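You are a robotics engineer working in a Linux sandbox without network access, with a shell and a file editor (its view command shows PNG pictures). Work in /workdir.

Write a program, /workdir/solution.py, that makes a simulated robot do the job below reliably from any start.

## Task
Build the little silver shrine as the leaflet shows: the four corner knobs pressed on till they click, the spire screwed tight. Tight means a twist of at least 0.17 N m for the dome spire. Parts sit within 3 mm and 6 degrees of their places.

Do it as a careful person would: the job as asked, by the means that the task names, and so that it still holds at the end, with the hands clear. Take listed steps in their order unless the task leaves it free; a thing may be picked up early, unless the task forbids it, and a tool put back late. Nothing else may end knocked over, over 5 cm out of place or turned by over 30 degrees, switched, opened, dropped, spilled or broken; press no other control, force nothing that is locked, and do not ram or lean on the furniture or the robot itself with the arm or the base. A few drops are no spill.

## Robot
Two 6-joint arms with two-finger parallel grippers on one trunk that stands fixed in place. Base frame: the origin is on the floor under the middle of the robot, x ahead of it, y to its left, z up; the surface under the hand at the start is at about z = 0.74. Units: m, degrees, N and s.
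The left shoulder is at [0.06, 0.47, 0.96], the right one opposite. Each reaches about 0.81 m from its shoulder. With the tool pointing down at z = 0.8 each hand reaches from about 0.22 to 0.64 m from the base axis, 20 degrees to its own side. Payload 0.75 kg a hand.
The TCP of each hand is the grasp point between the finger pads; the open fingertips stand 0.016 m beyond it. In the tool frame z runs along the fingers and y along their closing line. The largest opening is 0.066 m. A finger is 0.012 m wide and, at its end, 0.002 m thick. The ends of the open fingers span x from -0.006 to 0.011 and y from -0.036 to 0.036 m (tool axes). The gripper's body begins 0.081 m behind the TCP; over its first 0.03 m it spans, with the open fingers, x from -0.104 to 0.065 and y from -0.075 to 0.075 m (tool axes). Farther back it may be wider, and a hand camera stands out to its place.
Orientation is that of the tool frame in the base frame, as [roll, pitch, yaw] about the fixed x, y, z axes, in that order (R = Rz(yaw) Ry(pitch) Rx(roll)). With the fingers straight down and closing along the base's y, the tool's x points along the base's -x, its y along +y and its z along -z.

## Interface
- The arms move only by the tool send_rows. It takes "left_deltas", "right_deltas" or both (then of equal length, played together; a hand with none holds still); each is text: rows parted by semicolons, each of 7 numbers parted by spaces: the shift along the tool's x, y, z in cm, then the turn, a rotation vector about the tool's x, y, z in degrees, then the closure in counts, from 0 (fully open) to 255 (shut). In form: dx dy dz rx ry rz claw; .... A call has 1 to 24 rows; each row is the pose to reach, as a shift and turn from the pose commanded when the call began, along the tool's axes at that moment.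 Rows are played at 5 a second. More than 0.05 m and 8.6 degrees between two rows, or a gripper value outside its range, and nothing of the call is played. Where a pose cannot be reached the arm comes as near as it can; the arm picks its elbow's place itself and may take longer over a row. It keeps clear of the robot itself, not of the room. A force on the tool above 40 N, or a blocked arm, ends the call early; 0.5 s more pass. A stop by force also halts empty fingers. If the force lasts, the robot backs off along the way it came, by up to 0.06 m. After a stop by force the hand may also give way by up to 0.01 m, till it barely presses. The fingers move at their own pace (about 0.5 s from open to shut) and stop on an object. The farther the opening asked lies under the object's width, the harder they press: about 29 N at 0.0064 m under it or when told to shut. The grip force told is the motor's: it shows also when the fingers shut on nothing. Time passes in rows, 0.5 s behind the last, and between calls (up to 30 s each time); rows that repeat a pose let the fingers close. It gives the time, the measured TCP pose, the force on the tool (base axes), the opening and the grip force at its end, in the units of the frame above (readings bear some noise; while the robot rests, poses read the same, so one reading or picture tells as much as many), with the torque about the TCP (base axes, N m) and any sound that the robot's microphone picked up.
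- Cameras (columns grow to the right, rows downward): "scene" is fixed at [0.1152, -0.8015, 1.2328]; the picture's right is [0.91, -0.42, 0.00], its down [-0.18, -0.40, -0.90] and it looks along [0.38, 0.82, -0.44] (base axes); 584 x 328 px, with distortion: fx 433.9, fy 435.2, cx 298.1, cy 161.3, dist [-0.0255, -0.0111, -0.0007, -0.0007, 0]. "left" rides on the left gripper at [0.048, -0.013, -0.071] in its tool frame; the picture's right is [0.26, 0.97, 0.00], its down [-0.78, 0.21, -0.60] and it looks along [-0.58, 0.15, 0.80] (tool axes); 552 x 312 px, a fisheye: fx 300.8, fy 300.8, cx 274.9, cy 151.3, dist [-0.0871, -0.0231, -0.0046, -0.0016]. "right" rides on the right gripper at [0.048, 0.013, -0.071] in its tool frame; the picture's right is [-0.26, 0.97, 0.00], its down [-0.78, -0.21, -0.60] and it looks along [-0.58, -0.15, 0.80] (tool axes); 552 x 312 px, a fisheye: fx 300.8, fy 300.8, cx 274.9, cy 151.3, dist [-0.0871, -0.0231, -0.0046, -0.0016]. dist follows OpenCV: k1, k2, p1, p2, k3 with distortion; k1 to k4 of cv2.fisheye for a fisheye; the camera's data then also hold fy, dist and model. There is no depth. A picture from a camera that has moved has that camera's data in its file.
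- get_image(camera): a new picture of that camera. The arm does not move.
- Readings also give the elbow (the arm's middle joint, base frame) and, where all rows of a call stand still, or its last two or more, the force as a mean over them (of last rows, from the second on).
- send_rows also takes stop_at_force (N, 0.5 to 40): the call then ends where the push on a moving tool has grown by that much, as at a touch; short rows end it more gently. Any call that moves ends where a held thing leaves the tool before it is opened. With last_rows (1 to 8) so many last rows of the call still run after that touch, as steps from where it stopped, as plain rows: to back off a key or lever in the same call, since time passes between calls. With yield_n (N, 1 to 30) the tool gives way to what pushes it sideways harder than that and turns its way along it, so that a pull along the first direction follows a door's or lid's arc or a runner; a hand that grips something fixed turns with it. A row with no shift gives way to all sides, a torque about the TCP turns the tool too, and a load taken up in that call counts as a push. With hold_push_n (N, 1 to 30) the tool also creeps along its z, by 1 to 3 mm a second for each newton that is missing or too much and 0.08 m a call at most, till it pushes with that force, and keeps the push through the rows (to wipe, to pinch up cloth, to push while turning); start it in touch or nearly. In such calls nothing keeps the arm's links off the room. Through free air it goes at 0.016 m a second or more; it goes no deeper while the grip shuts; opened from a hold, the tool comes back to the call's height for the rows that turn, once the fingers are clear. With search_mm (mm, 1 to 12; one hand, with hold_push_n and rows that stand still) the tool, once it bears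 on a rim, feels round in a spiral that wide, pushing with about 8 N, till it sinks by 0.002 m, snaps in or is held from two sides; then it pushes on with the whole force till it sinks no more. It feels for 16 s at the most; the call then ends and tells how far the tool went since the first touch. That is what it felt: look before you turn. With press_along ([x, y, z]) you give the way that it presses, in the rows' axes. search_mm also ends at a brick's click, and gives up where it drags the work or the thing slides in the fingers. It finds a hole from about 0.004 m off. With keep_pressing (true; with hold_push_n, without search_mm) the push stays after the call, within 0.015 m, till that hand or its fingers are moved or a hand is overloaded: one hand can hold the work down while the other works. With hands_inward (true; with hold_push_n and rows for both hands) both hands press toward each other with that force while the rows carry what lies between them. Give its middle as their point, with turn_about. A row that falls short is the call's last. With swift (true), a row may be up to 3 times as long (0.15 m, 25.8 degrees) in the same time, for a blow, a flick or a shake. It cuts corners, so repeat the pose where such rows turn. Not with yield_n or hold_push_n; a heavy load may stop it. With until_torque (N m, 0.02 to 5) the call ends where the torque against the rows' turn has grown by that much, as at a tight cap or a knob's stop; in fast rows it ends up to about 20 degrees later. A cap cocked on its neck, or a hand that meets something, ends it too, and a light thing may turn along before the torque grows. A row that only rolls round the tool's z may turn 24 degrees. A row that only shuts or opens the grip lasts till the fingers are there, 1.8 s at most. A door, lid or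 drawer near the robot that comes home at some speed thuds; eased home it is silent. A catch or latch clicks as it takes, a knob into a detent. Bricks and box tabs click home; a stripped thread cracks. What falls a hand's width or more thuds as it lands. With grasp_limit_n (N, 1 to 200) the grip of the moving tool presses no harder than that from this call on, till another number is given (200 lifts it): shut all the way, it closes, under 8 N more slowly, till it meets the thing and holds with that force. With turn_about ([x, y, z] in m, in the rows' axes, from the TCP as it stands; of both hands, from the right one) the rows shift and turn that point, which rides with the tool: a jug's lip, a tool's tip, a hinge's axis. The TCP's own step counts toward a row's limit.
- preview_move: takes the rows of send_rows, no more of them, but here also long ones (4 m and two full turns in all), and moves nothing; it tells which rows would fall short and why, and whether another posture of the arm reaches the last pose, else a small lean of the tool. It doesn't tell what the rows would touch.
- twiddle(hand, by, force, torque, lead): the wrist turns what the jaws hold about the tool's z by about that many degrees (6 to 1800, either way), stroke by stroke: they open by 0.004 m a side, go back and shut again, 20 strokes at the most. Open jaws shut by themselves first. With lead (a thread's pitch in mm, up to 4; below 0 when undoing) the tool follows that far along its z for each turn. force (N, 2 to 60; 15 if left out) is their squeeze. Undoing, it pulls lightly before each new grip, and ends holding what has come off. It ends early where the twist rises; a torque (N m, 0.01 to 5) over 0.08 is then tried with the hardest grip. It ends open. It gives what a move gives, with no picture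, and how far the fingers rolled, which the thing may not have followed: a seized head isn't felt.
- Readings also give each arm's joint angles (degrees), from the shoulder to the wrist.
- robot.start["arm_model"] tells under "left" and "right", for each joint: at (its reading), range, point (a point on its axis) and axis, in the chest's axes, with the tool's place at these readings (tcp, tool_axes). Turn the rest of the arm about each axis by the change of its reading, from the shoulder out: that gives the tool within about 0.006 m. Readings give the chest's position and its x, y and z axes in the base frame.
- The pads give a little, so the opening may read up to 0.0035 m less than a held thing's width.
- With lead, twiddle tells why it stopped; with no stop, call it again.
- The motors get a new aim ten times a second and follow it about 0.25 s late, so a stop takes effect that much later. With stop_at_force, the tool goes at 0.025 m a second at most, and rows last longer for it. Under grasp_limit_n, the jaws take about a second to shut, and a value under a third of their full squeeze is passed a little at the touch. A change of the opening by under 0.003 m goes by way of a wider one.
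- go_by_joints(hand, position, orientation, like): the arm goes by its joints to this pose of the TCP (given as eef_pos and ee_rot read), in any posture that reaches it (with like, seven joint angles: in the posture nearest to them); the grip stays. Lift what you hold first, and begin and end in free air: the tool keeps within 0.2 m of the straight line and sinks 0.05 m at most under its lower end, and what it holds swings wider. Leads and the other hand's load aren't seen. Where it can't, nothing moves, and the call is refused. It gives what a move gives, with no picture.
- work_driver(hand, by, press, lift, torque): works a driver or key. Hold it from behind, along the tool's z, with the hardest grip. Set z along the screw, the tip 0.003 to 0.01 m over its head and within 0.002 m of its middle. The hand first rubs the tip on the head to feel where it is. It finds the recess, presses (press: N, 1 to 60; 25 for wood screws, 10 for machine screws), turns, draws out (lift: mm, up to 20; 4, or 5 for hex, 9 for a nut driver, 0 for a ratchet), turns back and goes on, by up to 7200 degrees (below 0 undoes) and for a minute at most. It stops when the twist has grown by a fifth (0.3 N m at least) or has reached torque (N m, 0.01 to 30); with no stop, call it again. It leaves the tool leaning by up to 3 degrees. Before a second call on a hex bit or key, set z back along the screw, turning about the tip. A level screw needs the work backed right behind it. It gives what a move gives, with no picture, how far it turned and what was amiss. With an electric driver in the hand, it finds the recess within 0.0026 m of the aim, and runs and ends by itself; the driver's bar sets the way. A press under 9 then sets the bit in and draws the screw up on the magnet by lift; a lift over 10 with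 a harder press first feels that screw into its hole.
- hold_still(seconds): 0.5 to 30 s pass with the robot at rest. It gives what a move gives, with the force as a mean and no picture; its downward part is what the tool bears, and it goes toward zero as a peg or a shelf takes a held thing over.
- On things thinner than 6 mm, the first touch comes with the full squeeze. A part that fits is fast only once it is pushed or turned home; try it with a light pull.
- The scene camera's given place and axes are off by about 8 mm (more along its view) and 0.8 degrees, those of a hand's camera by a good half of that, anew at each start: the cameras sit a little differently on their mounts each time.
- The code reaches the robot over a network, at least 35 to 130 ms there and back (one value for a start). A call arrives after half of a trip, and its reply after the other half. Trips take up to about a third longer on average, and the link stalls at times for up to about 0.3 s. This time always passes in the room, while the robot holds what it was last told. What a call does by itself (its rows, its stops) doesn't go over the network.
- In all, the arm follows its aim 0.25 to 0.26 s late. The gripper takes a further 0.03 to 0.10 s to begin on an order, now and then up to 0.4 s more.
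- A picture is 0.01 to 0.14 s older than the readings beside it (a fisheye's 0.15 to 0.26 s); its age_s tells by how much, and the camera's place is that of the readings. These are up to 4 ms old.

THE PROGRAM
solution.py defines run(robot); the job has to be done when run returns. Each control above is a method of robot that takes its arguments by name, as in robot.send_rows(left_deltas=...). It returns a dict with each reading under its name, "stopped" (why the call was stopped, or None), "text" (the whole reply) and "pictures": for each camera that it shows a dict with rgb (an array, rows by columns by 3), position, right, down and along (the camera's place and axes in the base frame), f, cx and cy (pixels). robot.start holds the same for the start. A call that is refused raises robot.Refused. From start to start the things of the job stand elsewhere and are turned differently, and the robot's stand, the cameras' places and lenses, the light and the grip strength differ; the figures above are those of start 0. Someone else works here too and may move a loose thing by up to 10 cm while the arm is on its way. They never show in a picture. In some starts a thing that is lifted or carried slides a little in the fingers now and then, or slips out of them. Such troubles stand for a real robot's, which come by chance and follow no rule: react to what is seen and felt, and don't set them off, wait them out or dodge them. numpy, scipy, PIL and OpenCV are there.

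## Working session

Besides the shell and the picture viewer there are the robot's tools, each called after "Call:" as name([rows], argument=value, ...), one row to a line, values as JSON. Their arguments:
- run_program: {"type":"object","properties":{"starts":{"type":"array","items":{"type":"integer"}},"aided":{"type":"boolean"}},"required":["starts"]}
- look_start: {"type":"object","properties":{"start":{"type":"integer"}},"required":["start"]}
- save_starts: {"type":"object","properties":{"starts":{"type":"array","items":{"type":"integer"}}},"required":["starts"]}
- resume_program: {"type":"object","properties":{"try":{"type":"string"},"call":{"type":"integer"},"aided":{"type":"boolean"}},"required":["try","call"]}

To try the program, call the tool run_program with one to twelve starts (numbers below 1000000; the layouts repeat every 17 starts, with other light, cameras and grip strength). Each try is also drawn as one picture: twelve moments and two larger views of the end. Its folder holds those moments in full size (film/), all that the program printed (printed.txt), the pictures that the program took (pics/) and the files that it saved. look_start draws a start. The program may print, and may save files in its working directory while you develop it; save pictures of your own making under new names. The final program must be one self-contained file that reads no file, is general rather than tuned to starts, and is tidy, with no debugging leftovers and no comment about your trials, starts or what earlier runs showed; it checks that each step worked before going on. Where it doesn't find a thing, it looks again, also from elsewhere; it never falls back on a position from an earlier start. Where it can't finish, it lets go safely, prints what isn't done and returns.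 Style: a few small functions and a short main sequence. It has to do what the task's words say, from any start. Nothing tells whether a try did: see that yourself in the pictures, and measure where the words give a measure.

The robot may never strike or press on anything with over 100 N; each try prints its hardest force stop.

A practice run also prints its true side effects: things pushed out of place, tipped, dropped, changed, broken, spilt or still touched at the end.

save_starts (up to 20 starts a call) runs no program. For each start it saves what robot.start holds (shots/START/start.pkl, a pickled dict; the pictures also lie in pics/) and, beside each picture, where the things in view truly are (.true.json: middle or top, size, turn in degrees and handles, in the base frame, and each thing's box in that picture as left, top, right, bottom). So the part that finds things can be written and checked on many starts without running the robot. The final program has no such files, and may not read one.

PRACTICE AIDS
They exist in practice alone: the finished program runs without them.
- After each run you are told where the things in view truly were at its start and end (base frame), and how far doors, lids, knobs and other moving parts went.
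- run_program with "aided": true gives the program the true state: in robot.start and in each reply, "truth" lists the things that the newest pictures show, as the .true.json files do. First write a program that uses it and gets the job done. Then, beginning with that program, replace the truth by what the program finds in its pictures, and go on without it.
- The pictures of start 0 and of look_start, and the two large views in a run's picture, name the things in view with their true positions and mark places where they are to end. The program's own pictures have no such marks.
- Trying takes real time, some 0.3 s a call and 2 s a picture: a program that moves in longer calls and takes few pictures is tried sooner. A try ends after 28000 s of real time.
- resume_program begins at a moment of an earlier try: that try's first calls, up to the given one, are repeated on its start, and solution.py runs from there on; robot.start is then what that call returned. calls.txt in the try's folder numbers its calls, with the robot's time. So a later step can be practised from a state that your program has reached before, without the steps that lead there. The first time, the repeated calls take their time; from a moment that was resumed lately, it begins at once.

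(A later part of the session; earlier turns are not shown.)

```bash
cd /workdir; cat src/k_*.py src/l_*.py; cat hook.py
```

```text
# ---------------------------------------------------------------- handling

def see_loose(bench, part, picture):
    """Puts a loose part's pose right by a close picture, trying the like ways in which it may rest."""
    def fit_from(guess):
        upright, lying = guess[2, 2] > 0.998, guess[2, 2] < 0.5
        turns = (1, 1, 3) if upright else (3, 3, 12) if lying else (8, 8, 3)
        fit = Fit(picture, kind.shape, guess, slack(6, 6, 2, *turns), 20, screens=bench.screens(part))
        return (fit.score + 0.05 * upright) * min(1, fit.seen / 0.4), fit.pose

    kind = part.kind
    others = [pose for pose in rests(bench, kind, apply(part.pose, kind.waist * Z)) if not kind.holder
              and pose[:3, 2] @ part.pose[:3, 2] > 0.7 and (kind.round or abs(pose[:3, 0] @ part.pose[:3, 0]) > 0.995)]
    score, pose = max(map(fit_from, [part.pose] + others), key=lambda entry: entry[0])
    if score < 0.4:
        raise Trouble(f"the {kind.name} is not where it was")
    part.pose = pose


def see_base(bench, base, picture, again=False):
    """Puts the pose of the shrine or of a holder right by a picture, if it is in view."""
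    guess, spreads, reach = ((base.pose, slack(1, 1, 1, 0.4, 0.4, 0.6), 0) if again else
                             (righted(base.pose), slack(4, 4, 2, 0.7, 0.7, 2), 12))
    fit = Fit(picture, base.kind.shape, guess, spreads, reach, screens=bench.screens(base))
    if fit.seen > 0.08 and fit.score > 0.3:
        bench.update(base, fit.pose)
    elif fit.seen > 0.2:
        raise Trouble(f"the {base.kind.name} is not where it was")


def see_held(arm, picture):
    """Finds how the part sits in the fingers, where it may have slid down or swung."""
    def fit_from(guess, *spreads, **options):
        covariance = slack(*spreads, about=arm.grasp.pads, pose=guess)
        return Fit(picture, arm.load.kind.shape, guess, covariance, camera=arm.mount, **options)

    best = fit_from(arm.hold, 1.5, 0.7, 1.5, 0.7, 2, 1)
    if best.score < 0.55:
        down, pads = -arm.tool[2, :3] * [1, 0, 1], arm.grasp.pads
        guesses = [shift(pads + slip * MM * down) @ turn(swing * DEG * Y) @ shift(-pads) @ arm.hold
                   for slip, swing in ((0, 0), (-4, 0), (4, 0), (8, 0), (12, 0), (0, -10), (0, 10))]
        slid = max((fit_from(guess, 3, 1, 3, 1.5, 6, 2, reach=10, spreads=(6, 4, 3, 2, 1.3, 1.1)) for guess in guesses),
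                   key=lambda fit: fit.score)
        best = slid if slid.score > max(0.25, best.score) + 0.15 else best
    if best.score > 0.3:
        arm.hold = best.pose
    arm.load.pose = arm.tool @ arm.hold


def take_hold(arm, part, grasp):
    """Brings the open fingers down on both sides of a part, and shuts them."""
    goal = part.pose @ grasp.entry
    place = apply(goal, grasp.pads)
    arm.slide(backed(goal, 0.02), raised(goal, 0.007))
    arm.line_up(grasp.pads, place)
    for height in (2.5 * MM, 0):
        arm.dip(grasp.pads, place[2] + height)
    miss = apply(inverse(arm.tool) @ part.pose, grasp.point) - grasp.pads
    arm.lean(0)
    arm.set_opening(0)
    if not grasp.fits(arm.opening):
        raise Trouble(f"the fingers missed the {part.kind.name}")
    arm.load, arm.grasp, arm.hold = part, grasp, shift(miss * [1, 0, 1]) @ inverse(grasp.tool)


def lift(arm):
    """Raises the held part clear of its holder or of the ground."""
    part, height = arm.load, arm.load.at[2] + 0.018
    for _ in range(4):
        arm.lean(0)
        if arm.joints_for(arm.tool)[2] < 55 * DEG:
            arm.heave(arm.hold[:3, 3], 0.016)
        else:
            arm.slide(raised(arm.tool, 0.024), pace=0.006)
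        if not arm.grasp.fits(arm.opening):
            raise Trouble(f"the {part.kind.name} slipped out")
        if part.at[2] > height:
            return
    arm.load = None
    raise Trouble(f"the {part.kind.name} is stuck")


def pick(bench, move):
    """Lifts a part, unless it turns out to lie otherwise than the move was planned for."""
    arm, part, believed = move.arm, move.part, move.part.pose
    arm.preset(move.grasp.wide)
    travel(bench, arm, backed(part.pose @ move.grasp.entry, HOVER))
    see_loose(bench, part, arm.look())
    change = step_to(believed, part.pose)
    if length(change[:3]) > 8 * MM or length(change[3:]) > 8 * DEG:
        return False
    take_hold(arm, part, move.grasp)
    lift(arm)
    see_held(arm, arm.look())
    return True


def best_spin(bench, arm, part, grasp, goal):
    """The part's handiest spin at the goal, as it sits in the fingers or else as it was meant to."""
    for tool in (inverse(arm.hold), grasp.tool) if arm.load else (grasp.tool,):
        costs = put_costs(bench, arm, Grasp(part.kind, tool, grasp.pads), goal, bench.others(part))
        costs = costs if part.kind.round else costs[::12]
        if costs.min() < np.inf:
            return SPINS[costs.argmin() * 24 // len(costs)]
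    raise Trouble(f"there is no room to set the {part.kind.name} down")


def release(bench, arm):
    """Opens the fingers as far as there is room, and draws them back."""
    part, grasp = arm.load, arm.grasp
    arm.load = None
    arm.lean(1.5, grasp.pads)
    roomy = bench.gaps(arm.tool, grasp.wide, bench.others(part))[0].min() > 2 * MM
    arm.set_opening(grasp.wide if roomy else grasp.ajar)
    arm.slide(backed(arm.tool, 0.025), arm.within_reach(backed(arm.tool, HOVER)))


def put_down(bench, arm, pose):
    """Stands the held part on the board."""
    part = arm.load
    travel(bench, arm, raised(pose @ inverse(arm.hold), 0.03))
    see_held(arm, arm.look())
    goal = pose @ inverse(arm.hold)
    arm.slide(raised(goal, 0.005))
    arm.dip(arm.grasp.pads, apply(goal, arm.grasp.pads)[2] - MM)
    arm.lean(3, arm.grasp.pads)
    pose = shift((part.at - pose[:3, 3]) * [1, 1, 0]) @ pose
    release(bench, arm)
    part.pose = pose


def sink(arm, seat, feelers):
    """Lowers the held part to its seat, touching down a little aside where it does not go in; tells whether it got there."""
    def gap():
        return arm.load.at[2] - seat[2, 3]

    depth, foot = arm.load.kind.depth, arm.hold[:3, 3]
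    for aside in feelers:
        entry = shift(aside + depth * Z) @ seat
        if gap() < depth + 4 * MM:
            arm.slide(raised(entry, 6 * MM) @ inverse(arm.hold), pace=0.004)
        arm.line_up(foot, entry[:3, 3])
        arm.dip(foot, entry[2, 3] - 4 * MM)
        before = np.inf
        while 2 * MM < gap() < before - 1.5 * MM:
            before = gap()
            arm.feel_down(before - MM)
        if gap() < min(depth / 2, 5 * MM):
            arm.lean(5, foot)
            return length(arm.load.at - seat[:3, 3]) < 7 * MM
    return False


def click(arm, snaps):
    """Presses the held knob, harder and harder, till more than so many snaps have been heard; tells whether they were."""
    for force in (8, 11, 15):
        if arm.sounds.count("snap") == snaps:
            arm.lean(force, arm.hold[:3, 3])
    return arm.sounds.count("snap") > snaps


def set_in(bench, arm, base, place):
    """Fits the held part to its place on the shrine or on a holder."""
    def above(height):
        return raised(base.pose @ place, kind.depth + height) @ inverse(arm.hold)

    kind, snaps = arm.load.kind, arm.sounds.count("snap")
    travel(bench, arm, above(0.025))
    for radius in (1.8, 2.4, 3.2):
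        for height in (0.009, None):
            picture = arm.look()
            see_held(arm, picture)
            see_base(bench, base, picture, again=not height)
            if height:
                arm.slide(above(height))
        feelers = np.vstack([0 * Z, ring(radius * MM, 0, corners=6)[[0, 3, 1, 4, 2, 5]]])
        if sink(arm, base.pose @ place, feelers) and (kind is not KNOB or click(arm, snaps)):
            return
        arm.slide(raised(arm.tool, above(0.006)[2, 3] - arm.tool[2, 3]), arm.within_reach(above(0.025)), pace=0.005)
    raise Trouble(f"the {kind.name} would not go in")


def see_built(bench, part, picture):
    """The fit of a part of the shrine in a picture."""
    see_base(bench, bench.top, picture)
    return Fit(picture, part.kind.shape, part.pose, slack(2, 2, 1.5, 1.5, 1.5, 2), 10, screens=bench.screens(part))


def check_seated(bench, arm, part):
    """Makes sure that a part stands in its place on the shrine."""
    see_built(bench, part, arm.look())


def carry_out(bench, move):
    """Takes a part to its goal: a place on the shrine, a holder or a spot on the board."""
    arm, part, goal = move.arm, move.part, move.goal
    base = goal.base
    place = goal.pose if base is None else inverse(base.pose) @ goal.pose
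    if part.kind is ROOF and base:
        spin = best_spin(bench, arm, part, move.grasp, goal)
        travel(bench, arm, raised(goal.pose @ spin @ move.grasp.tool, ROOF.depth + 0.01))
        see_base(bench, base, arm.look())
    if not pick(bench, move):
        return
    place = place @ best_spin(bench, arm, part, move.grasp, goal)
    if base is None:
        return put_down(bench, arm, place)
    set_in(bench, arm, base, place)
    release(bench, arm)
    part.pose = base.pose @ place
    if base.place is not None:
        part.place = base.place @ place
        check_seated(bench, arm, part)


def draw_near(bench):
    """Drags the plinth by its centre pin to where the hand can reach the top of the shrine."""
    plinth, place = bench.plinth, CENTRE_PIN.places[0]
    move = plan_drag(bench, Part(CENTRE_PIN, plinth.pose @ place))
    if move is not NO_MOVE:
        arm, grasp = move.arm, move.grasp
        arm.preset(grasp.wide)
        travel(bench, arm, backed(move.part.pose @ grasp.entry, HOVER))
        see_base(bench, plinth, arm.look())
        move.part.pose = plinth.pose @ place
        take_hold(arm, move.part, grasp)
        arm.slide(shift((move.goal.pose[:3, 3] - move.part.at) * [1, 1, 0]) @ arm.tool, pace=0.006)
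        bench.update(plinth, shift((move.part.at - apply(plinth.pose, place[:3, 3])) * [1, 1, 0]) @ plinth.pose)
        release(bench, arm)
        plinth.pose = sight_plinth(circle(bench, arm, plinth.at + 0.02 * Z), [plinth.pose])[0]


def press_again(bench, knob):
    """Takes hold of a knob on its pin and presses it."""
    arm = bench.builder
    move = plan_move(bench, arm, knob, [Goal(knob.pose)], bench.others(knob), KNOB.lean)
    if move is NO_MOVE:
        raise Trouble("a corner knob cannot be reached")
    arm.preset(move.grasp.wide)
    travel(bench, arm, backed(knob.pose @ move.grasp.tool, 0.025))
    fit, snaps = see_built(bench, knob, arm.look()), arm.sounds.count("snap")
    take_hold(arm, Part(KNOB, fit.pose if fit.score > 0.4 else knob.pose, knob.place), move.grasp)
    click(arm, snaps)
    release(bench, arm)


def click_knobs(bench):
    """Presses the knobs once more, in turn, while any has popped off again."""
    knobs = bench.built(KNOB)
    for knob in knobs * 2:
        if bench.clicked() < len(knobs):
            press_again(bench, knob)
    if bench.clicked() < len(knobs):
        raise Trouble("a corner knob would not click")


def roll(arm, angle, pace, **options):
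    """Turns the last joint alone to an angle, by pace a row; tells why it was stopped, if it was."""
    if arm.aim is None:
        arm.take_aim()
    turns = np.linspace(0, angle - arm.aim[5], int(abs(angle - arm.aim[5]) / pace) + 2)[1:]
    return arm.send([arm.aim + by * ROLL for by in turns], **options)


def centre_on_spire(bench, arm, spire):
    """A grasp whose turning axis is the spire's, found from two opposite views; the hand ends above it."""
    pads = 10 * MM * Z
    tool = shift(SPIRE.grip_height * Z) @ turn(np.pi * Y) @ shift(-pads)
    q = arm.joints_for(righted(spire.pose) @ tool)
    arm.preset(Grasp(SPIRE, tool, pads).wide)
    travel(bench, arm, backed(arm.true_pose(q + (STROKE - q[5]) * ROLL), 0.02))
    places = []
    for angle in (STROKE, -STROKE):
        roll(arm, angle, 20 * DEG)
        arm.play([arm.aim])
        fit = Fit(arm.look(), SPIRE.shape, righted(spire.pose), slack(3, 3, 2, 0.5, 0.5, 1), 15)
        if fit.score < 0.4:
            raise Trouble("the spire is not on its stud")
        places.append(fit.pose[:3, 3])
    spire.pose = shift(np.mean(places, 0) - spire.at) @ righted(spire.pose)
    q = arm.joints_for(spire.pose @ tool)
    return Grasp(SPIRE, inverse(spire.pose) @ arm.true_pose(q + (-STROKE - q[5]) * ROLL), pads)


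def screw_tight(bench):
    """Runs the spire down in strokes of the last joint till it stops, then tightens it slowly."""
    def lean(force):
        arm.lean(force, q=np.where(SHOULDER + ROLL, arm.q, centred))

    arm, spire = bench.builder, bench.built(SPIRE)[0]
    grasp = centre_on_spire(bench, arm, spire)
    take_hold(arm, spire, grasp)
    arm.load, seated, centred = None, False, arm.q
    for _ in range(20):
        lean(9 if seated else 2)
        if seated:
            bench.tight = bool(roll(arm, arm.q[5] + 66 * DEG, 3 * DEG, until_torque=TIGHT))
        else:
            seated = bool(roll(arm, STROKE, 8 * DEG, until_torque=0.08))
        lean(0)
        arm.set_opening(grasp.wide)
        if bench.tight:
            break
        roll(arm, -STROKE, 20 * DEG)
        arm.play([arm.aim])
        arm.set_opening(0)
    arm.set_opening(FULL_OPENING)
    arm.slide(backed(arm.tool, 0.02), arm.within_reach(backed(arm.tool, 0.06)))
    if not bench.tight:
        raise Trouble("the spire would not get tight")


# --------------------------------------------------------------------- job

def build(bench):
    """Goes through the leaflet's steps that are still open."""
    if not bench.built(SEAT) and bench.builder.distance(bench.plinth.at) > FARTHEST_PLINTH:
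        draw_near(bench)
    for kind in LEAFLET:
        for _ in range(6 * len(kind.places)):
            if bench.open_places(kind):
                carry_out(bench, next_move(bench, kind))
        if bench.open_places(kind):
            raise Trouble(f"the {kind.name} was not fitted")
        click_knobs(bench)
    if not bench.tight:
        screw_tight(bench)
    click_knobs(bench)


def let_go(bench, arm):
    """Frees a hand after a trouble: what it still holds is set down, and it backs away."""
    part = arm.load
    if part and part.place is None and arm.grasp.fits(arm.opening):
        arm.slide(arm.within_reach(raised(arm.tool, 0.025)))
        for goal in resting_places(bench, part):
            with suppress(Trouble):
                spin = best_spin(bench, arm, part, arm.grasp, goal)
                if goal.base is None:
                    return put_down(bench, arm, goal.pose @ spin)
                set_in(bench, arm, goal.base, spin)
                return release(bench, arm)
    arm.load = None
    arm.set_opening(arm.opening + 0.012)
    arm.slide(arm.within_reach(backed(arm.tool, HOVER)))


def run(robot):
    bench = Bench(robot)
    for _ in range(8):
        try:
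            take_stock(bench)
            build(bench)
            break
        except (Trouble, robot.Refused) as trouble:
            print("Trouble:", trouble)
            for arm in list(bench.unparked):
                with suppress(Trouble, robot.Refused):
                    let_go(bench, arm)
    for arm in bench.arms:
        with suppress(Trouble, robot.Refused):
            park(bench, arm)
    missing = [kind.name for kind in LEAFLET if len(bench.built(kind)) < len(kind.places)]
    missing += ["clicking the knobs"] * (bench.clicked() < 4) + ["tightening the spire"] * (not bench.tight)
    print("Not done: " + ", ".join(missing) if missing else "The shrine is built.")

# ---- development only
import pickle, time, sys, traceback, functools
np.set_printoptions(precision=2, suppress=True, linewidth=220)
LOG = []; DEV = open('dev.txt', 'w'); U6 = np.repeat([MM, DEG], 3); STATE = dict(truth=[], t=0, n=0, quiet=0)
KINDS = {k.name.split()[-1]: k for k in LARGEST_FIRST}
SHAPES = {id(k.shape): k.name for k in LARGEST_FIRST + [RING_HOLDER, PANEL.holder, RAILING.holder]}
def say(*a): print('[%d]' % STATE['n'], *a, file=DEV, flush=True)
def vec(T): return np.r_[T[:3,3]/MM, turn_of(T)/DEG]
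def extra(r): return [l for l in r['text'].split('\n') if l and not l.startswith(('left_','right_','chest','time_s','left j','right j','truth','stops so far','stopped in'))]
def tag(name, **kw): LOG.append(dict(call='tag', name=name, n=STATE['n'], **kw))
def slim(r, n):
    r = dict(r); r['pictures'] = {k: dict(v) for k, v in r.get('pictures', {}).items()}
    for k, v in r['pictures'].items(): cv2.imwrite('p%04d_%s.png' % (n, k), np.asarray(v.pop('rgb'), np.uint8)[..., ::-1])
    return r
class Tap:
    def __init__(s, robot): s.robot = robot; s.start = robot.start; s.Refused = robot.Refused; LOG.append(dict(call='start', n=0, reply=slim(robot.start, 0)))
    def __getattr__(s, name):
        def call(**kw):
            STATE['n'] += 1; n = STATE['n']
            r = getattr(s.robot, name)(**kw); LOG.append(dict(call=name, n=n, args=kw, reply=slim(r, n)))
            if 'truth' in r and name == 'get_image': STATE['truth'] = r['truth']
            if 'time_s' in r: STATE['t'] = r['time_s']; STATE['reply'] = r
            e = extra(r)
            if name != 'get_image' and (e or r.get('stopped')): say('      #', name, r.get('stopped'), e)
            return r
        return call
def force(arm): return np.array(STATE['reply'][arm.side + '_contact_force'])
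def twist(arm): return np.array(STATE['reply'][arm.side + '_wrist_torque'])
def true_of(kind, near):
    T = [t for t in STATE['truth'] if KINDS.get(t['name'].split()[-1]) is kind]
    if T: t = min(T, key=lambda t: length(np.array(t['centre']) - near)); return 'TRUE %s y%s t%s' % (t['centre'], t['yaw'], t['tilt'])
    return ''
def wrap(name, before=None, after=None, owner=None):
    f = getattr(owner, name) if owner else globals()[name]
    @functools.wraps(f)
    def g(*a, **k):
        c = before(*a, **k) if before else None; t = time.process_time()
        try: r = f(*a, **k)
        except Exception as e:
            if not getattr(e, 'said', 0): say('!! in', name, repr(e)); e.said = 1; isinstance(e, Trouble) or say(traceback.format_exc())
            raise
        STATE['dt'] = time.process_time() - t
        if after: after(r, c, *a, **k)
        return r
    setattr(owner, name, g) if owner else globals().__setitem__(name, g)
def _looked(p, c, self):
    LOG[-1].update(side=self.side, q=self.q, opening=self.opening, offsets=self.offsets, base=self.base_error, mount=self.mount); p.n = STATE['n']
wrap('look', after=_looked, owner=Arm)
_Fit = Fit
class Fit(_Fit):
    def __init__(s, picture, shape, guess, *a, **k):
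        _Fit.__init__(s, picture, shape, guess, *a, **k); who = sys._getframe(1).f_code.co_name
        if who not in ('<listcomp>', 'sight_plinth'):
            tag('fit', who=who, kind=SHAPES.get(id(shape)), guess=guess, pose=s.pose, pic=getattr(picture, 'n', 0), score=s.score, seen=s.seen)
            say('    %s %s %.2f %.2f' % (who, SHAPES.get(id(shape)), s.score, s.seen), step_to(guess, s.pose)/U6)
def snapshot(bench):
    key = lambda k: [PANEL.holder, RAILING.holder, RING_HOLDER].index(k)
    return dict(n=STATE['n'], parts=[(p.kind.name, p.pose, p.place) for p in bench.parts], holders=[(key(h.kind), h.pose) for h in bench.holders], board=bench.board, easel=bench.easel, surveys=bench.surveys,
                unparked=[a.side for a in bench.unparked], arms=[(a.shoulder, a.offsets, a.base_error, a.mount, a.claw, a.aim, a.sounds) for a in bench.arms])
def checkpoint(bench, label): tag('checkpoint', label=label, state=snapshot(bench))
def _stock(r, c, bench):
    say('STOCK t=%.0f cpu %.0f' % (STATE['t'], STATE['dt']), len(bench.parts), 'board', bench.board.ravel()/MM, 'easel', bench.easel*[1, 1000])
    for a in bench.arms: say('  ', a.side, a.offsets/DEG, a.base_error/MM, step_to(nominal_mount(a.sign), a.mount)/U6)
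    for p in bench.parts: say('  ', p.kind.name, apply(p.pose, (p.kind.low + p.kind.high)/2).round(3).tolist(), 'tilt %.0f yaw %.0f' % (np.arccos(p.pose[2,2].clip(-1, 1))/DEG, np.arctan2(p.pose[1,0], p.pose[0,0])/DEG), 'built' if p.place is not None else '')
wrap('take_stock', before=lambda b: tag('survey'), after=_stock)
wrap('sight_plinth', after=lambda r, c, *a: say('  plinth', vec(r[0]), np.array([f.score for p, f in r[1]])))
def _move(bench, m):
    checkpoint(bench, m.part.kind.name); T = m.part.pose @ m.grasp.tool
    say('== %s %s %s from' % (m.part.kind.name, m.arm.side, 'down' if m.goal.base is None else 'onto ' + m.goal.base.kind.name), (m.part.at/MM).round(), 'to', (m.goal.pose[:3,3]/MM).round(), 'cost %.1f skew %.0f lean %.0f/%.0f t=%.0f cpu %.0f' % (m.cost, m.grasp.skew/DEG, np.arccos(-m.grasp.tool[2,2])/DEG, np.arccos(min(1, -T[2,2]))/DEG, STATE['t'], STATE['dt']))
wrap('next_move'); wrap('carry_out', before=_move); wrap('set_in'); wrap('pick'); wrap('see_base'); wrap('best_spin'); wrap('click_knobs')
wrap('see_loose', after=lambda r, c, b, part, p: say('  loose', apply(part.pose, (part.kind.low + part.kind.high)/2).round(3).tolist(), true_of(part.kind, part.at)))
wrap('see_held', after=lambda r, c, arm, p: say('  held at', apply(arm.hold, arm.grasp.point)/MM, 'open %.1f' % (arm.opening/MM)))
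wrap('take_hold', before=lambda arm, part, g: part.pose @ g.entry, after=lambda r, c, arm, part, g: say('  shut %.1f' % (arm.opening/MM), step_to(c, arm.tool)/U6, force(arm)))
def _gap(name):
    def f(r, c, arm, *a, **k):
        if 'seat' in STATE and arm.load: say('    ' + name, (arm.load.at - STATE['seat'][:3,3])/MM, turn_of(arm.load.pose @ inverse(STATE['seat']))/DEG, force(arm))
    return f
for _n in ('line_up', 'dip', 'slide', 'feel_down', 'lean'): wrap(_n, after=_gap(_n), owner=Arm)
def _sink(arm, seat, f): STATE['seat'] = seat; _gap('start')(0, 0, arm)
wrap('sink', before=_sink, after=lambda r, c, arm, seat, f: say('  sink', r))
wrap('release', before=lambda b, a: STATE.pop('seat', 0)); wrap('let_go', before=lambda b, a: (STATE.pop('seat', 0), say('LET GO')))
wrap('check_seated', after=lambda r, c, b, arm, part: say('  seated', apply(part.pose, (part.kind.low + part.kind.high)/2).round(3).tolist(), true_of(part.kind, part.at), true_of(PLINTH, part.at)))
wrap('screw_tight', before=lambda b: (checkpoint(b, 'screw'), say('== screw t=%.0f' % STATE['t'])))
wrap('roll', after=lambda r, c, arm, *a, **k: say('  roll', '%.1f' % (arm.q[5]/DEG), arm.tool[:3,3]/MM, force(arm), twist(arm), 'open %.1f' % (arm.opening/MM), k))
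wrap('draw_near', before=lambda b: say('== drag', vec(b.plinth.pose)), after=lambda r, c, b: say('  dragged', vec(b.plinth.pose), b.builder.distance(b.plinth.at), true_of(PLINTH, b.plinth.at)))
wrap('lift', before=lambda arm: arm.load.pose, after=lambda r, c, arm: say('  lifted', step_to(c, arm.load.pose)/U6))
wrap('heave', before=lambda arm, *a: arm.load.pose, after=lambda r, c, arm, *a: say('  heave', step_to(c, arm.load.pose)/U6, force(arm), 'open %.1f' % (arm.opening/MM)), owner=Arm)
wrap('press_again', before=lambda b, p: say('== regrip', p.kind.name))
_plan_way = plan_way
def plan_way(bench, arm, goal):
    try: return _plan_way(bench, arm, goal)
    except Trouble:
        say('!! no way'); tag('noway', state=snapshot(bench), side=arm.side, q=arm.q, hold=arm.hold, load=arm.load and bench.parts.index(arm.load), goal=goal, opening=arm.opening); raise
def restore(bench, st):
    bench.parts = [Part(KINDS[n.split()[-1]], np.array(p), None if pl is None else np.array(pl)) for n, p, pl in st['parts']]
    bench.holders = [Part([PANEL.holder, RAILING.holder, RING_HOLDER][k], np.array(p)) for k, p in st['holders']]
    bench.board, bench.easel, bench.surveys = np.array(st['board']), np.array(st['easel']), st['surveys']; bench.unparked = [a for a in bench.arms if a.side in st['unparked']]
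    for a, (sh, off, be, mo, claw, aim, sounds) in zip(bench.arms, st['arms']):
        a.shoulder, a.offsets, a.base_error, a.mount, a.claw, a.aim, a.sounds = np.array(sh), np.array(off), np.array(be), np.array(mo), claw, None if aim is None else np.array(aim), sounds
_run = run
def run(robot):
    t = time.process_time()
    try: _run(Tap(robot))
    finally:
        print('cpu', round(time.process_time() - t), 'calls', STATE['n'], 't', STATE['t']); say('END t=%.0f' % STATE['t']); pickle.dump(LOG, open('log.pkl', 'wb'))
```

```bash
cd /workdir; cat dev.py; cat ed.py; cat lg.sh; ls runs; ls runs/011_start0 | head -20; grep -n "STOCK" -A18 runs/011_start0/dev.txt | head -120
```

```text
from lib import *
import pickle,json,glob,time
np.set_printoptions(precision=2,suppress=True,linewidth=200)
def fake(side,start=0):
    class R: pass
    R.start=pickle.load(open(f'/workdir/shots/{start%17}/start.pkl','rb'));return Arm(R,side)
def overlay(pic,items,sc=3,pad=15,camera=None,full=False,text='',**kw):
    cam=pic.pose if camera is None else camera
    T=[Trace(pic,cam,s,p,**kw) for s,p in items];A=np.vstack([t.pixels for t in T]+[np.zeros((0,2))])
    if full or not len(A):x0,y0,x1,y1=0,0,552,312
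    else:x0,y0=np.maximum(A.min(0)-pad,0).astype(int);x1,y1=(A.max(0)+pad).astype(int)
    im=cv2.resize(pic.rgb[y0:y1,x0:x1,::-1].astype(np.uint8),None,fx=sc,fy=sc,interpolation=cv2.INTER_CUBIC)
    for t in T:
        for u,o in zip(t.pixels,t.outline):cv2.circle(im,tuple(((u-[x0,y0]+.5)*sc*4-2).astype(int)),3,(255,0,255) if o else (255,128,0),-1,cv2.LINE_AA,2)
    if text:cv2.putText(im,text,(3,14),0,.5,(0,255,255),1)
    return im
def sheet(ims,cols,f='/workdir/v/a.png'):
    h=max(i.shape[0] for i in ims);w=max(i.shape[1] for i in ims);rows=(len(ims)+cols-1)//cols
    M=np.zeros((rows*h,cols*w,3),np.uint8)
    for k,i in enumerate(ims): M[k//cols*h:k//cols*h+i.shape[0],k%cols*w:k%cols*w+i.shape[1]]=i
    cv2.imwrite(f,M)
def truth(start):
    th={}
    for c in ['scene','left','right']:
        for t in json.load(open(f'/workdir/shots/{start%17}/pics/000_{c}.true.json'))['things']: th[(t['name'],tuple(t['centre']))]=t
    return [th[k] for k in sorted(th)]
def oldpic(arm,p):
    arm.q=arm.backward(np.block([[p['tcp'][1],p['tcp'][0][:,None]],[0,0,0,1]]));arm.opening=p['w'];return Picture(p,arm)
def vec(T):return np.r_[T[:3,3]/MM,turn_of(T)/DEG]
class Run:
    def __init__(s,name):
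        s.dir=glob.glob(f'/workdir/runs/{name}')[0];s.L=pickle.load(open(s.dir+'/log.pkl','rb'));s.start=s.L[0]['reply'];s.arms={h:Arm(s,h) for h in('right','left')}
        s.P={l['n']:l for l in s.L if l['call']=='get_image' and 'side' in l};s.final()
    def final(s):
        for l in s.P.values():a=s.arms[l['side']];a.offsets,a.base_error,a.mount=l['offsets'],l['base'],l['mount']
    def pic(s,n):
        l=s.P[n];a=s.arms[l['side']];a.q,a.opening=l['q'],l['opening'];d=dict(l['reply']['pictures'][l['side']]);d['rgb']=cv2.imread(s.dir+'/p%04d_%s.png'%(n,l['side']))[...,::-1];p=Picture(d,a);p.n=n;return p
    def tagged(s):
        out=[];t=None
        for l in s.L:
            if l['call']=='tag':t=l;out.append((l,[]))
            elif l['call']=='get_image' and out:out[-1][1].append(l['n'])
        return out
KINDS={'plinth':PLINTH,'seat':SEAT,'panel':PANEL,'railing':RAILING,'pillar':PILLAR,'roof':ROOF,'knob':KNOB,'dome':DOME,'spire':SPIRE}
def true_bench(N,upto=None):
    class R: pass
    R.start=pickle.load(open(f'/workdir/shots/{N%17}/start.pkl','rb'));b=Bench(R)
    for t in truth(N):
        k=KINDS[t['name'].split()[-1]];P=shift(t['centre'])@turn(t['yaw']*DEG*Z)@turn(t['tilt']*DEG*Y)@shift(-t['size'][2]/2*Z)
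        if k is PLINTH:P=P@shift([0,.009,0])
        b.parts.append(Part(k,P,np.eye(4) if k is PLINTH else None))
    c=np.mean([p.at[:2] for p in b.loose(PILLAR)],0)+[.055,.17];b.board=np.array([c-[.16,.32],c+[.16,.32]]);b.easel=np.array([0,max(c[0]+.185,max(p.at[0] for p in b.parts)+.03)])
    b.holders=[Part(p.kind.holder,p.pose) for p in b.parts if p.kind.holder]
    for k in LEAFLET[:LEAFLET.index(upto)] if upto else ():
        for p,pl in zip(b.loose(k),k.places):p.place=pl;p.pose=b.plinth.pose@pl
    return b
def why(b,arm,tool,opening,points,rise,level=0):
    g,h=b.gaps(tool,opening,points,level)
    return 'tilt %.0f room %.0f %.0f %.0f gap %.1f(easel %.0f robot %.0f) h %.1f cost %.1f'%(np.arccos(-tool[2,2].clip(-1,1))/DEG,arm.room(tool)/DEG,arm.room(raised(tool,rise))/DEG,arm.room(backed(tool,.025))/DEG,g.min()/MM,g[-2*(len(FINGER_CORNERS)*2+len(HAND_CORNERS)):-(len(FINGER_CORNERS)*2+len(HAND_CORNERS))].min()/MM,g[-(len(FINGER_CORNERS)*2+len(HAND_CORNERS)):].min()/MM,h/MM,pose_cost(b,arm,tool,opening,points,rise,level))

_h=open('/workdir/hook.py').read();exec(_h[_h.index('def restore'):_h.index('_run = run')])
def bench_at(st,N=0):
    class R: pass
    R.start=pickle.load(open(f'/workdir/shots/{N%17}/start.pkl','rb'));b=Bench(R);restore(b,st);return b
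import os;os.chdir('/workdir')
def sub(f,a,b,n=1):
    f=f if '.' in f else [os.path.join('src',x) for x in os.listdir('src') if x.startswith(f+'_')][0]
    s=open(f).read();assert a in s,(f,a);open(f,'w').write(s.replace(a,b) if n==0 else s.replace(a,b,n))
def between(f,a,b,new):
    f=f if '.' in f else [os.path.join('src',x) for x in os.listdir('src') if x.startswith(f+'_')][0]
    s=open(f).read();i=s.index(a);j=s.index(b,i+1) if b else len(s);open(f,'w').write(s[:i]+new+s[j:])
# lg.sh run from to  : dev log lines between call numbers, without survey noise
awk -v a=$2 -v b=$3 '{n=substr($1,2)+0; if(n>=a&&n<=b)print}' runs/$1/dev.txt | grep -vE "sight_plinth plinth|find_mount" | sed 's/  */ /g; s/\[ /[/g; s/(the readings are from.*//' | cut -c1-${4:-170}
002_start1
003_start3
004_start20
004_start3
005_start20
005_start3
005_start37
005_start54
006_start19
006_start3
006_start38
006_start57
006_start76
006_start95
007_start10
007_start8
007_start9
008_start8
008_start9
009_start10
009_start11
009_start13
009_start16
009_start5
009_start7
009_start8
009_start9
010_start0
010_start1
011_start0
011_start1
011_start10
011_start13
011_start2
011_start6
011_start8
011_start9
012_start8
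013_start10
014_start2
015_start2
calls.txt
dev.txt
film
film.png
log.pkl
p0000_left.png
p0000_right.png
p0000_scene.png
p0005_right.png
p0007_right.png
p0009_right.png
p0011_right.png
p0013_right.png
p0015_right.png
p0017_right.png
p0019_right.png
p0021_right.png
p0023_right.png
p0025_right.png
p0027_right.png
370:[98] STOCK t=223 cpu 204 14 board [ 307. -471.  622.  168.] easel [  0.18 723.21]
371-[98]    right [ 0.07  0.61 -0.17 -0.96 -0.05 -0.56] [-0.36 -0.46  5.94] [ 1.63  4.96 -2.42 -0.18  0.02  0.12]
372-[98]    left [ 1.64  0.31 -0.09 -4.11  1.82  2.79] [0.36 0.46 6.53] [ 1.6   1.66  0.89 -0.43 -0.08 -0.29]
373-[98]    plinth [0.388, -0.175, 0.771] tilt 0 yaw 117 built
374-[98]    roof [0.576, 0.08, 0.786] tilt 0 yaw 90 
375-[98]    pillar [0.376, -0.293, 0.809] tilt 0 yaw 0 
376-[98]    pillar [0.376, -0.353, 0.809] tilt 0 yaw 0 
377-[98]    pillar [0.448, -0.353, 0.809] tilt 0 yaw 0 
378-[98]    pillar [0.446, -0.293, 0.809] tilt 0 yaw 0 
379-[98]    dome [0.314, 0.109, 0.771] tilt 0 yaw 0 
380-[98]    arched panel [0.568, -0.293, 0.796] tilt 0 yaw 90 
381-[98]    lotus seat [0.439, 0.075, 0.762] tilt 0 yaw 0 
382-[98]    spire [0.444, -0.043, 0.777] tilt 0 yaw 0 
383-[98]    corner knob [0.414, -0.318, 0.766] tilt 0 yaw 0 
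384-[98]    corner knob [0.44, -0.386, 0.766] tilt 0 yaw 0 
385-[98]    corner knob [0.48, -0.36, 0.766] tilt 0 yaw 0 
386-[98]    corner knob [0.598, -0.284, 0.766] tilt 0 yaw 0 
387-[98] == lotus seat right onto plinth from [439.  75. 752.] to [ 384. -177.  776.] cost 6.1 skew 0 lean 24/24 t=223 cpu 1
388-[102]     fit_from lotus seat 0.65 1.00 [ 1.97 -3.1  -0.64 -0.46 -0.33  0.91]
--
800:[240] STOCK t=520 cpu 147 16 board [ 307.  -469.5  622.   169.5] easel [  0.18 722.42]
801-[240]    right [ 0.07  0.61 -0.17 -0.96 -0.05 -0.56] [-0.36 -0.46  5.94] [ 1.63  4.96 -2.42 -0.18  0.02  0.12]
802-[240]    left [ 1.64  0.31 -0.09 -4.11  1.82  2.79] [0.36 0.46 6.53] [ 1.6   1.66  0.89 -0.43 -0.08 -0.29]
803-[240]    plinth [0.389, -0.175, 0.771] tilt 0 yaw 117 built
804-[240]    arched panel [0.345, -0.197, 0.82] tilt 0 yaw 117 built
805-[240]    lotus seat [0.385, -0.177, 0.786] tilt 0 yaw 87 built
806-[240]    roof [0.577, 0.08, 0.786] tilt 0 yaw 90 
807-[240]    pillar [0.446, -0.353, 0.809] tilt 0 yaw 0 
808-[240]    pillar [0.447, -0.293, 0.809] tilt 0 yaw 0 
809-[240]    pillar [0.376, -0.353, 0.809] tilt 0 yaw 0 
810-[240]    pillar [0.378, -0.293, 0.809] tilt 0 yaw 0 
811-[240]    dome [0.313, 0.111, 0.771] tilt 0 yaw 0 
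812-[240]    side railing [0.583, -0.387, 0.775] tilt 0 yaw 90 
813-[240]    side railing [0.59, -0.033, 0.775] tilt 0 yaw 90 
814-[240]    spire [0.444, -0.042, 0.777] tilt 0 yaw 0 
815-[240]    corner knob [0.44, -0.386, 0.766] tilt 0 yaw 0 
816-[240]    corner knob [0.412, -0.316, 0.766] tilt 0 yaw 0 
817-[240]    corner knob [0.478, -0.36, 0.766] tilt 0 yaw 0 
818-[240]    corner knob [0.599, -0.284, 0.766] tilt 0 yaw 0 
--
949:[302] STOCK t=653 cpu 57 16 board [ 307.  -471.   623.5  169.5] easel [  0.17 722.36]
950-[302]    right [ 0.07  0.61 -0.17 -0.96 -0.05 -0.56] [-0.36 -0.46  5.94] [ 1.63  4.96 -2.42 -0.18  0.02  0.12]
951-[302]    left [ 1.64  0.31 -0.09 -4.11  1.82  2.79] [0.36 0.46 6.53] [ 1.6   1.66  0.89 -0.43 -0.08 -0.29]
952-[302]    plinth [0.388, -0.175, 0.771] tilt 0 yaw 117 built
953-[302]    arched panel [0.345, -0.197, 0.82] tilt 0 yaw 117 built
954-[302]    lotus seat [0.384, -0.177, 0.786] tilt 0 yaw 87 built
955-[302]    roof [0.577, 0.08, 0.786] tilt 0 yaw 90 
956-[302]    pillar [0.378, -0.291, 0.809] tilt 0 yaw 0 
957-[302]    pillar [0.376, -0.353, 0.809] tilt 0 yaw 0 
958-[302]    pillar [0.447, -0.353, 0.809] tilt 0 yaw 0 
959-[302]    pillar [0.446, -0.291, 0.809] tilt 0 yaw 0 
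960-[302]    dome [0.313, 0.111, 0.771] tilt 0 yaw 0 
961-[302]    side railing [0.583, -0.388, 0.775] tilt 0 yaw 90 
962-[302]    side railing [0.592, -0.036, 0.775] tilt 0 yaw 90 
963-[302]    spire [0.444, -0.042, 0.777] tilt 0 yaw 0 
964-[302]    corner knob [0.412, -0.318, 0.766] tilt 0 yaw 0 
965-[302]    corner knob [0.48, -0.36, 0.766] tilt 0 yaw 0 
966-[302]    corner knob [0.44, -0.386, 0.766] tilt 0 yaw 0 
967-[302]    corner knob [0.599, -0.284, 0.766] tilt 0 yaw 0 
--
1339:[400] STOCK t=887 cpu 168 14 board [ 307.  -471.   622.   169.5] easel [  0.2  727.56]
1340-[400]    right [ 0.07  0.61 -0.17 -0.96 -0.05 -0.56] [-0.36 -0.46  5.94] [ 1.63  4.96 -2.42 -0.18  0.02  0.12]
1341-[400]    left [ 1.64  0.31 -0.09 -4.11  1.82  2.79] [0.36 0.46 6.53] [ 1.6   1.66  0.89 -0.43 -0.08 -0.29]
1342-[400]    plinth [0.389, -0.175, 0.771] tilt 0 yaw 117 built
1343-[400]    arched panel [0.345, -0.197, 0.82] tilt 0 yaw 117 built
1344-[400]    lotus seat [0.385, -0.177, 0.786] tilt 0 yaw 87 built
1345-[400]    roof [0.576, 0.08, 0.786] tilt 0 yaw 90 
1346-[400]    pillar [0.446, -0.353, 0.809] tilt 0 yaw 0 
1347-[400]    pillar [0.378, -0.353, 0.809] tilt 0 yaw 0 
1348-[400]    pillar [0.378, -0.291, 0.809] tilt 0 yaw 0 
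1349-[400]    pillar [0.446, -0.293, 0.809] tilt 0 yaw 0 
1350-[400]    dome [0.313, 0.109, 0.771] tilt 0 yaw 0 
1351-[400]    spire [0.444, -0.042, 0.777] tilt 0 yaw 0 
1352-[400]    corner knob [0.478, -0.36, 0.766] tilt 0 yaw 0 
1353-[400]    corner knob [0.414, -0.318, 0.766] tilt 0 yaw 0 
1354-[400]    corner knob [0.44, -0.386, 0.766] tilt 0 yaw 0 
1355-[400]    corner knob [0.598, -0.284, 0.766] tilt 0 yaw 0 
1356-[400] !! in next_move Trouble('no side railing was found within reach')
1357-[400] LET GO
--
1479:[445] STOCK t=1000 cpu 59 16 board [ 307.  -469.5  622.   169.5] easel [  0.16 716.78]
1480-[445]    right [ 0.07  0.61 -0.17 -0.96 -0.05 -0.56] [-0.36 -0.46  5.94] [ 1.63  4.96 -2.42 -0.18  0.02  0.12]
1481-[445]    left [ 1.64  0.31 -0.09 -4.11  1.82  2.79] [0.36 0.46 6.53] [ 1.6   1.66  0.89 -0.43 -0.08 -0.29]
1482-[445]    plinth [0.39, -0.175, 0.771] tilt 0 yaw 117 built
1483-[445]    arched panel [0.346, -0.197, 0.82] tilt 0 yaw 117 built
1484-[445]    lotus seat [0.385, -0.177, 0.786] tilt 0 yaw 87 built
1485-[445]    roof [0.577, 0.08, 0.786] tilt 0 yaw 90 
1486-[445]    pillar [0.376, -0.353, 0.809] tilt 0 yaw 0 
1487-[445]    pillar [0.378, -0.293, 0.809] tilt 0 yaw 0 
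1488-[445]    pillar [0.446, -0.351, 0.809] tilt 0 yaw 0 
1489-[445]    pillar [0.447, -0.293, 0.809] tilt 0 yaw 0 
1490-[445]    dome [0.314, 0.112, 0.771] tilt 0 yaw 0 
1491-[445]    side railing [0.584, -0.387, 0.775] tilt 0 yaw 90 
1492-[445]    side railing [0.59, -0.033, 0.775] tilt 0 yaw 98 
1493-[445]    spire [0.444, -0.042, 0.777] tilt 0 yaw 0 
1494-[445]    corner knob [0.44, -0.386, 0.766] tilt 0 yaw 0 
1495-[445]    corner knob [0.412, -0.316, 0.766] tilt 0 yaw 0 
1496-[445]    corner knob [0.48, -0.359, 0.766] tilt 0 yaw 0 
1497-[445]    corner knob [0.6, -0.284, 0.766] tilt 0 yaw 0 
--
1871:[546] STOCK t=1237 cpu 156 15 board [ 307.  -472.5  622.   168. ] easel [  0.18 723.13]
1872-[546]    right [ 0.07  0.61 -0.17 -0.96 -0.05 -0.56] [-0.36 -0.46  5.94] [ 1.63  4.96 -2.42 -0.18  0.02  0.12]
1873-[546]    left [ 1.64  0.31 -0.09 -4.11  1.82  2.79] [0.36 0.46 6.53] [ 1.6   1.66  0.89 -0.43 -0.08 -0.29]
1874-[546]    plinth [0.389, -0.175, 0.771] tilt 0 yaw 116 built
1875-[546]    arched panel [0.345, -0.197, 0.82] tilt 0 yaw 116 built
1876-[546]    lotus seat [0.384, -0.178, 0.786] tilt 0 yaw 86 built
1877-[546]    roof [0.576, 0.078, 0.786] tilt 0 yaw 90 
1878-[546]    pillar [0.447, -0.353, 0.809] tilt 0 yaw 0 
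1879-[546]    pillar [0.447, -0.293, 0.809] tilt 0 yaw 0 
1880-[546]    pillar [0.376, -0.293, 0.809] tilt 0 yaw 0 
1881-[546]    pillar [0.376, -0.353, 0.809] tilt 0 yaw 0 
1882-[546]    dome [0.313, 0.109, 0.771] tilt 0 yaw 0 
1883-[546]    side railing [0.583, -0.388, 0.775] tilt 0 yaw 90 
1884-[546]    spire [0.444, -0.043, 0.777] tilt 0 yaw 0 
1885-[546]    corner knob [0.478, -0.36, 0.766] tilt 0 yaw 0 
1886-[546]    corner knob [0.412, -0.318, 0.766] tilt 0 yaw 0 
1887-[546]    corner knob [0.44, -0.386, 0.766] tilt 0 yaw 0 
1888-[546]    corner knob [0.598, -0.285, 0.766] tilt 0 yaw 0 
1889-[546] == side railing right onto plinth from [ 583. -388.  752.] to [ 403. -224.  777.] cost 4.3 skew 0 lean 0/0 t=1237 cpu 0
--
```

```bash
cd /workdir; for f in d1 d2 d3 d4 d5 d6 d7 d8; do echo "== $f"; head -c 1500 $f.py; echo; done; df -h /workdir | tail -1
```

```text
== d1
from dev import *
import sys
def survey_pics(r):
    return [r.pic(n) for t,ns in r.tagged() if t['name'] in('survey',) for n in ns]
def ortho(p,img,z,x0=.18,x1=.72,y0=-.62,y1=.3,res=.001):
    xs=np.arange(x1,x0,-res);ys=np.arange(y1,y0,-res)
    G=np.stack(np.broadcast_arrays(xs[:,None],ys[None],z),-1);L=apply(inverse(p.pose),G);u=p.project(L)
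    w=sample(p.free,u)*(L[...,2]>.3*length(L))*((u>0)&(u<p.size-1)).all(-1)
    return sample(img,u),w*(.3/length(L))**2
if __name__=='__main__':
    r=Run(sys.argv[1]);P=survey_pics(r);ims=[]
    for key in ('rgb','silver','gold'):
        O=[ortho(p,p.rgb if key=='rgb' else np.repeat(p.made_of[key][...,None],3,2)*255,.762) for p in P]
        W=sum(w for o,w in O);im=sum(o*w[...,None] for o,w in O)/(W[...,None]+1e-9);ims.append(im[...,::-1].astype(np.uint8))
    ims.append(np.repeat(np.clip(sum((w>0)*1 for o,w in O)*20,0,255).astype(np.uint8)[...,None],3,2))
    sheet(ims,2)

== d2
from d1 import *
ims=[]
for name in sys.argv[1:]:
    r=Run(name);P=survey_pics(r)
    for key in ('rgb','silver','gold'):
        O=[ortho(p,p.rgb if key=='rgb' else np.repeat(p.made_of[key][...,None],3,2)*255,.762,res=.002,x1=.76) for p in P]
        W=sum(w for o,w in O);im=sum(o*w[...,None] for o,w in O)/(W[...,None]+1e-9);ims.append(im[...,::-1].astype(np.uint8))
sheet(ims,3)

== d3
from d1 import *
ims=[]
for name in sys.argv[1:]:
    r=Run(name);P=survey_pics(r)
    O=[ortho(p,p.made_of['felt'],.752,res=.002,x1=.76) for p in P]
    W=sum(w for o,w in O);im=sum(o*w for o,w in O)/(W+1e-9)
    m=(im>.5);xs=np.flatnonzero(m.sum(1)>60);ys=np.flatnonzero(m.sum(0)>30)
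    print(name,.76-.002*xs[[-1,0]],(.3-.002*ys[[-1,0]]), np.diff(xs[[0,-1]])*2,np.diff(ys[[0,-1]])*2)
    ims.append(np.repeat((im*255).astype(np.uint8)[...,None],3,2))
# easel slope: sharpness of the mosaic on slanted planes
r=Run('009_start16');P=survey_pics(r)
for x0 in np.arange(.60,.66,.005):
  row=[]
  for sl in (.2,.3,.35,.4,.45,.5,.6):
    G=np.stack(np.broadcast_arrays(x0+sl*np.arange(0.03,.22,.002)[:,None],np.arange(.0,-.35,-.002)[None],.74+np.arange(0.03,.22,.002)[:,None]),-1);V=[];W=[]
    for p in P:
        L=apply(inverse(p.pose),G);u=p.project(L);w=sample(p.free,u)*(L[...,2]>.3*length(L))*((u>0)&(u<p.size-1)).all(-1);g=sample(p.rgb.mean(2),u);V.append(g-cv2.GaussianBlur(g,(0,0),6));W.append(cv2.erode(w.astype(np.float32),np.ones((9,9))))
    V,W=np.array(V),np.array(W);m=(V*W).sum(0)/(W.sum(0)+1e-9);k=W.sum(0)>1.5;row.append((m[k]**2).sum()/((V*V*W).sum(0)/(W.sum(0)+1e-9))[k].sum())
  print(round(x0,3),np.array(row))
sheet(ims,4)

== d4
from d1 import *
def tp(t):
    k=KINDS[t['name'].split()[-1]];return k,np.array(t['centre']),t
for name in sys.argv[1:]:
    r=Run(name);P=survey_pics(r);t0=time.time();V=[Overhead(p) for p in P];b=Bench();find_furniture(V,b);print(name,b.board.ravel()*1000,b.easel*[1,1000],'%.1fs'%(time.time()-t0))
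    F=recognise(V,b,[k for k in LARGEST_FIRST for _ in k.places]);T=[tp(t) for t in truth(int(name.split('start')[1]))];out=[]
    for p in F:
        c=apply(p.pose,(p.kind.low+p.kind.high)/2);k,tc,t=min((e for e in T if e[0] is p.kind),key=lambda e:length(e[1]-c))
        tilt=np.arccos(p.pose[2,2].clip(-1,1))/DEG;yaw=np.arctan2(p.pose[1,0],p.pose[0,0])/DEG
        out.append('%s %.2f (%.0f %.0f %.0f)'%(k.name.split()[-1][:3],p.score,*(c-tc)/MM)+(' T%.0f/%d'%(tilt,t['tilt']) if tilt>1 or t['tilt']>1 else '')+('' if k.round else ' y%.0f'%((yaw-t['yaw']+90)%(360 if k is PLINTH else 180)-90)))
    print('  ',len(F),'; '.join(out),'%.0fs'%(time.time()-t0),flush=True)

== d5
from d1 import *
ims=[]
for name,n in (('009_start13',7),('009_start13',13),('009_start11',15),('009_start8',9)):
    p=Run(name).pic(n);ims+=[p.rgb[...,::-1].astype(np.uint8),np.repeat((p.made_of['silver']*p.free*255).astype(np.uint8)[...,None],3,2),np.repeat((p.made_of['felt']*p.free*255).astype(np.uint8)[...,None],3,2)]
sheet(ims,3)

== d6
from d1 import *
exec(open('x_truth.py').read())
import collections
S=collections.defaultdict(list)
for name in sys.argv[1:]:
    r=Run(name);P=survey_pics(r);st=[l for l in r.L if l.get('name')=='checkpoint'][0]['state'];parts=st['parts'];B=st['board']
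    for p in P:
        sm=cv2.GaussianBlur(p.rgb,(0,0),.7);lg=np.log(sm+6);w,y,br=lg[...,0]-lg[...,1],lg[...,1]-lg[...,2],sm.max(2);f=(p.finger_pixels(FINGER[:2])>0)&(br<80)&(w>-.1);F=np.dstack([w-np.median(w[f]),y-np.median(y[f]),br]).astype(np.float32)
        def add(key,pts):
            L=apply(inverse(p.pose),pts);u=p.project(L);k=(sample(p.free,u)>.9)&(length(L)<.4);S[key]+=list(sample(F,u)[k])
        for n,T,_ in parts:
            if n=='pillar':add('shaft',apply(T,np.array([[0,0,z] for z in(.035,.045,.055,.065)])))
            if n=='fluted dome' or n=='dome':add('dome',apply(T,ring(22,15)*MM))
            if n=='roof':add('roof',apply(T,ring(45,5)*MM))
        add('mat',np.array([[B[1,0]+.025,y,.742] for y in np.arange(B[0,1]+.05,B[1,1]-.05,.02)]))
        add('wood',np.array([[x,B[0,1]-.06,.74] for x in np.arange(.3,.47,.02)]+[[x,B[1,1]+.08,.74] for x in np.arange(.3,.45,.02)]))
        add('felt',np.array([[x,B[0,1]+.04,.752] for x in np.arange(B[0,0]+.03,B[1,0]-.08,.02)]))
for k,v in S.items():print(k,len(v),*np.percentile(v,[5,20,50,80,95],axis=0).T)

== d7
from d1 import *
for name in sys.argv[1:]:
    r=Run(name);P=survey_pics(r);V=[Overhead(p) for p in P];b=Bench();find_furniture(V,b);print(name)
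    for k in(PLINTH,ROOF):
        t0=time.time()
        for pl in blobs(V,k,12):
            s,T=best_rest(V,b,k,pl,.03);print('  ',k.name,pl[:2]*1000,'%.2f'%s,None if T is None else vec(T))
        print(time.time()-t0,[(t['centre'],t['yaw']) for t in truth(int(name.split('start')[1])) if k.name in t['name']])

== d8
from d1 import *
def sightings_of(pictures, guess):
    fits = [(p, Fit(p, PLINTH.shape, guess, [0.02]*3 + [4*DEG]*3, reach=36, spreads=(6, 4, 3, 2, 1.3, 1.1))) for p in pictures]
    return [(p,f) for p,f in fits if f.seen>.6]
for name in sys.argv[1:]:
    r=Run(name)
    for l in r.P.values():
        a=r.arms[l['side']];a.offsets=np.array([0,1.,0,0,0,0])*DEG;a.base_error=np.zeros(3)
    P=[p for p in survey_pics(r) if p.arm.side=='right'];V=[Overhead(p) for p in P];b=Bench();find_furniture(V,b);print(name,b.board.ravel()*1000,b.easel*[1,1000],[(t['centre'],t['yaw']) for t in truth(int(name.split('start')[1])) if 'plinth' in t['name']]);t0=time.time()
    C=[best_rest(V,b,PLINTH,pl,.035,True) for pl in blobs(V,PLINTH,12) if b.on_board(pl)]
    for s,T in sorted(C,key=lambda e:-e[0])[:2]:
        print('  %.2f'%s,vec(T)[[0,1,5]])
        for k in range(4):
            S=sightings_of(P,T@turn(k*np.pi/2*Z));print('      ',k,np.array([f.score for p,f in S]))
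    print('  %.0fs'%(time.time()-t0),flush=True)

/dev/vda        252G  3.6G   78G   5% /
```

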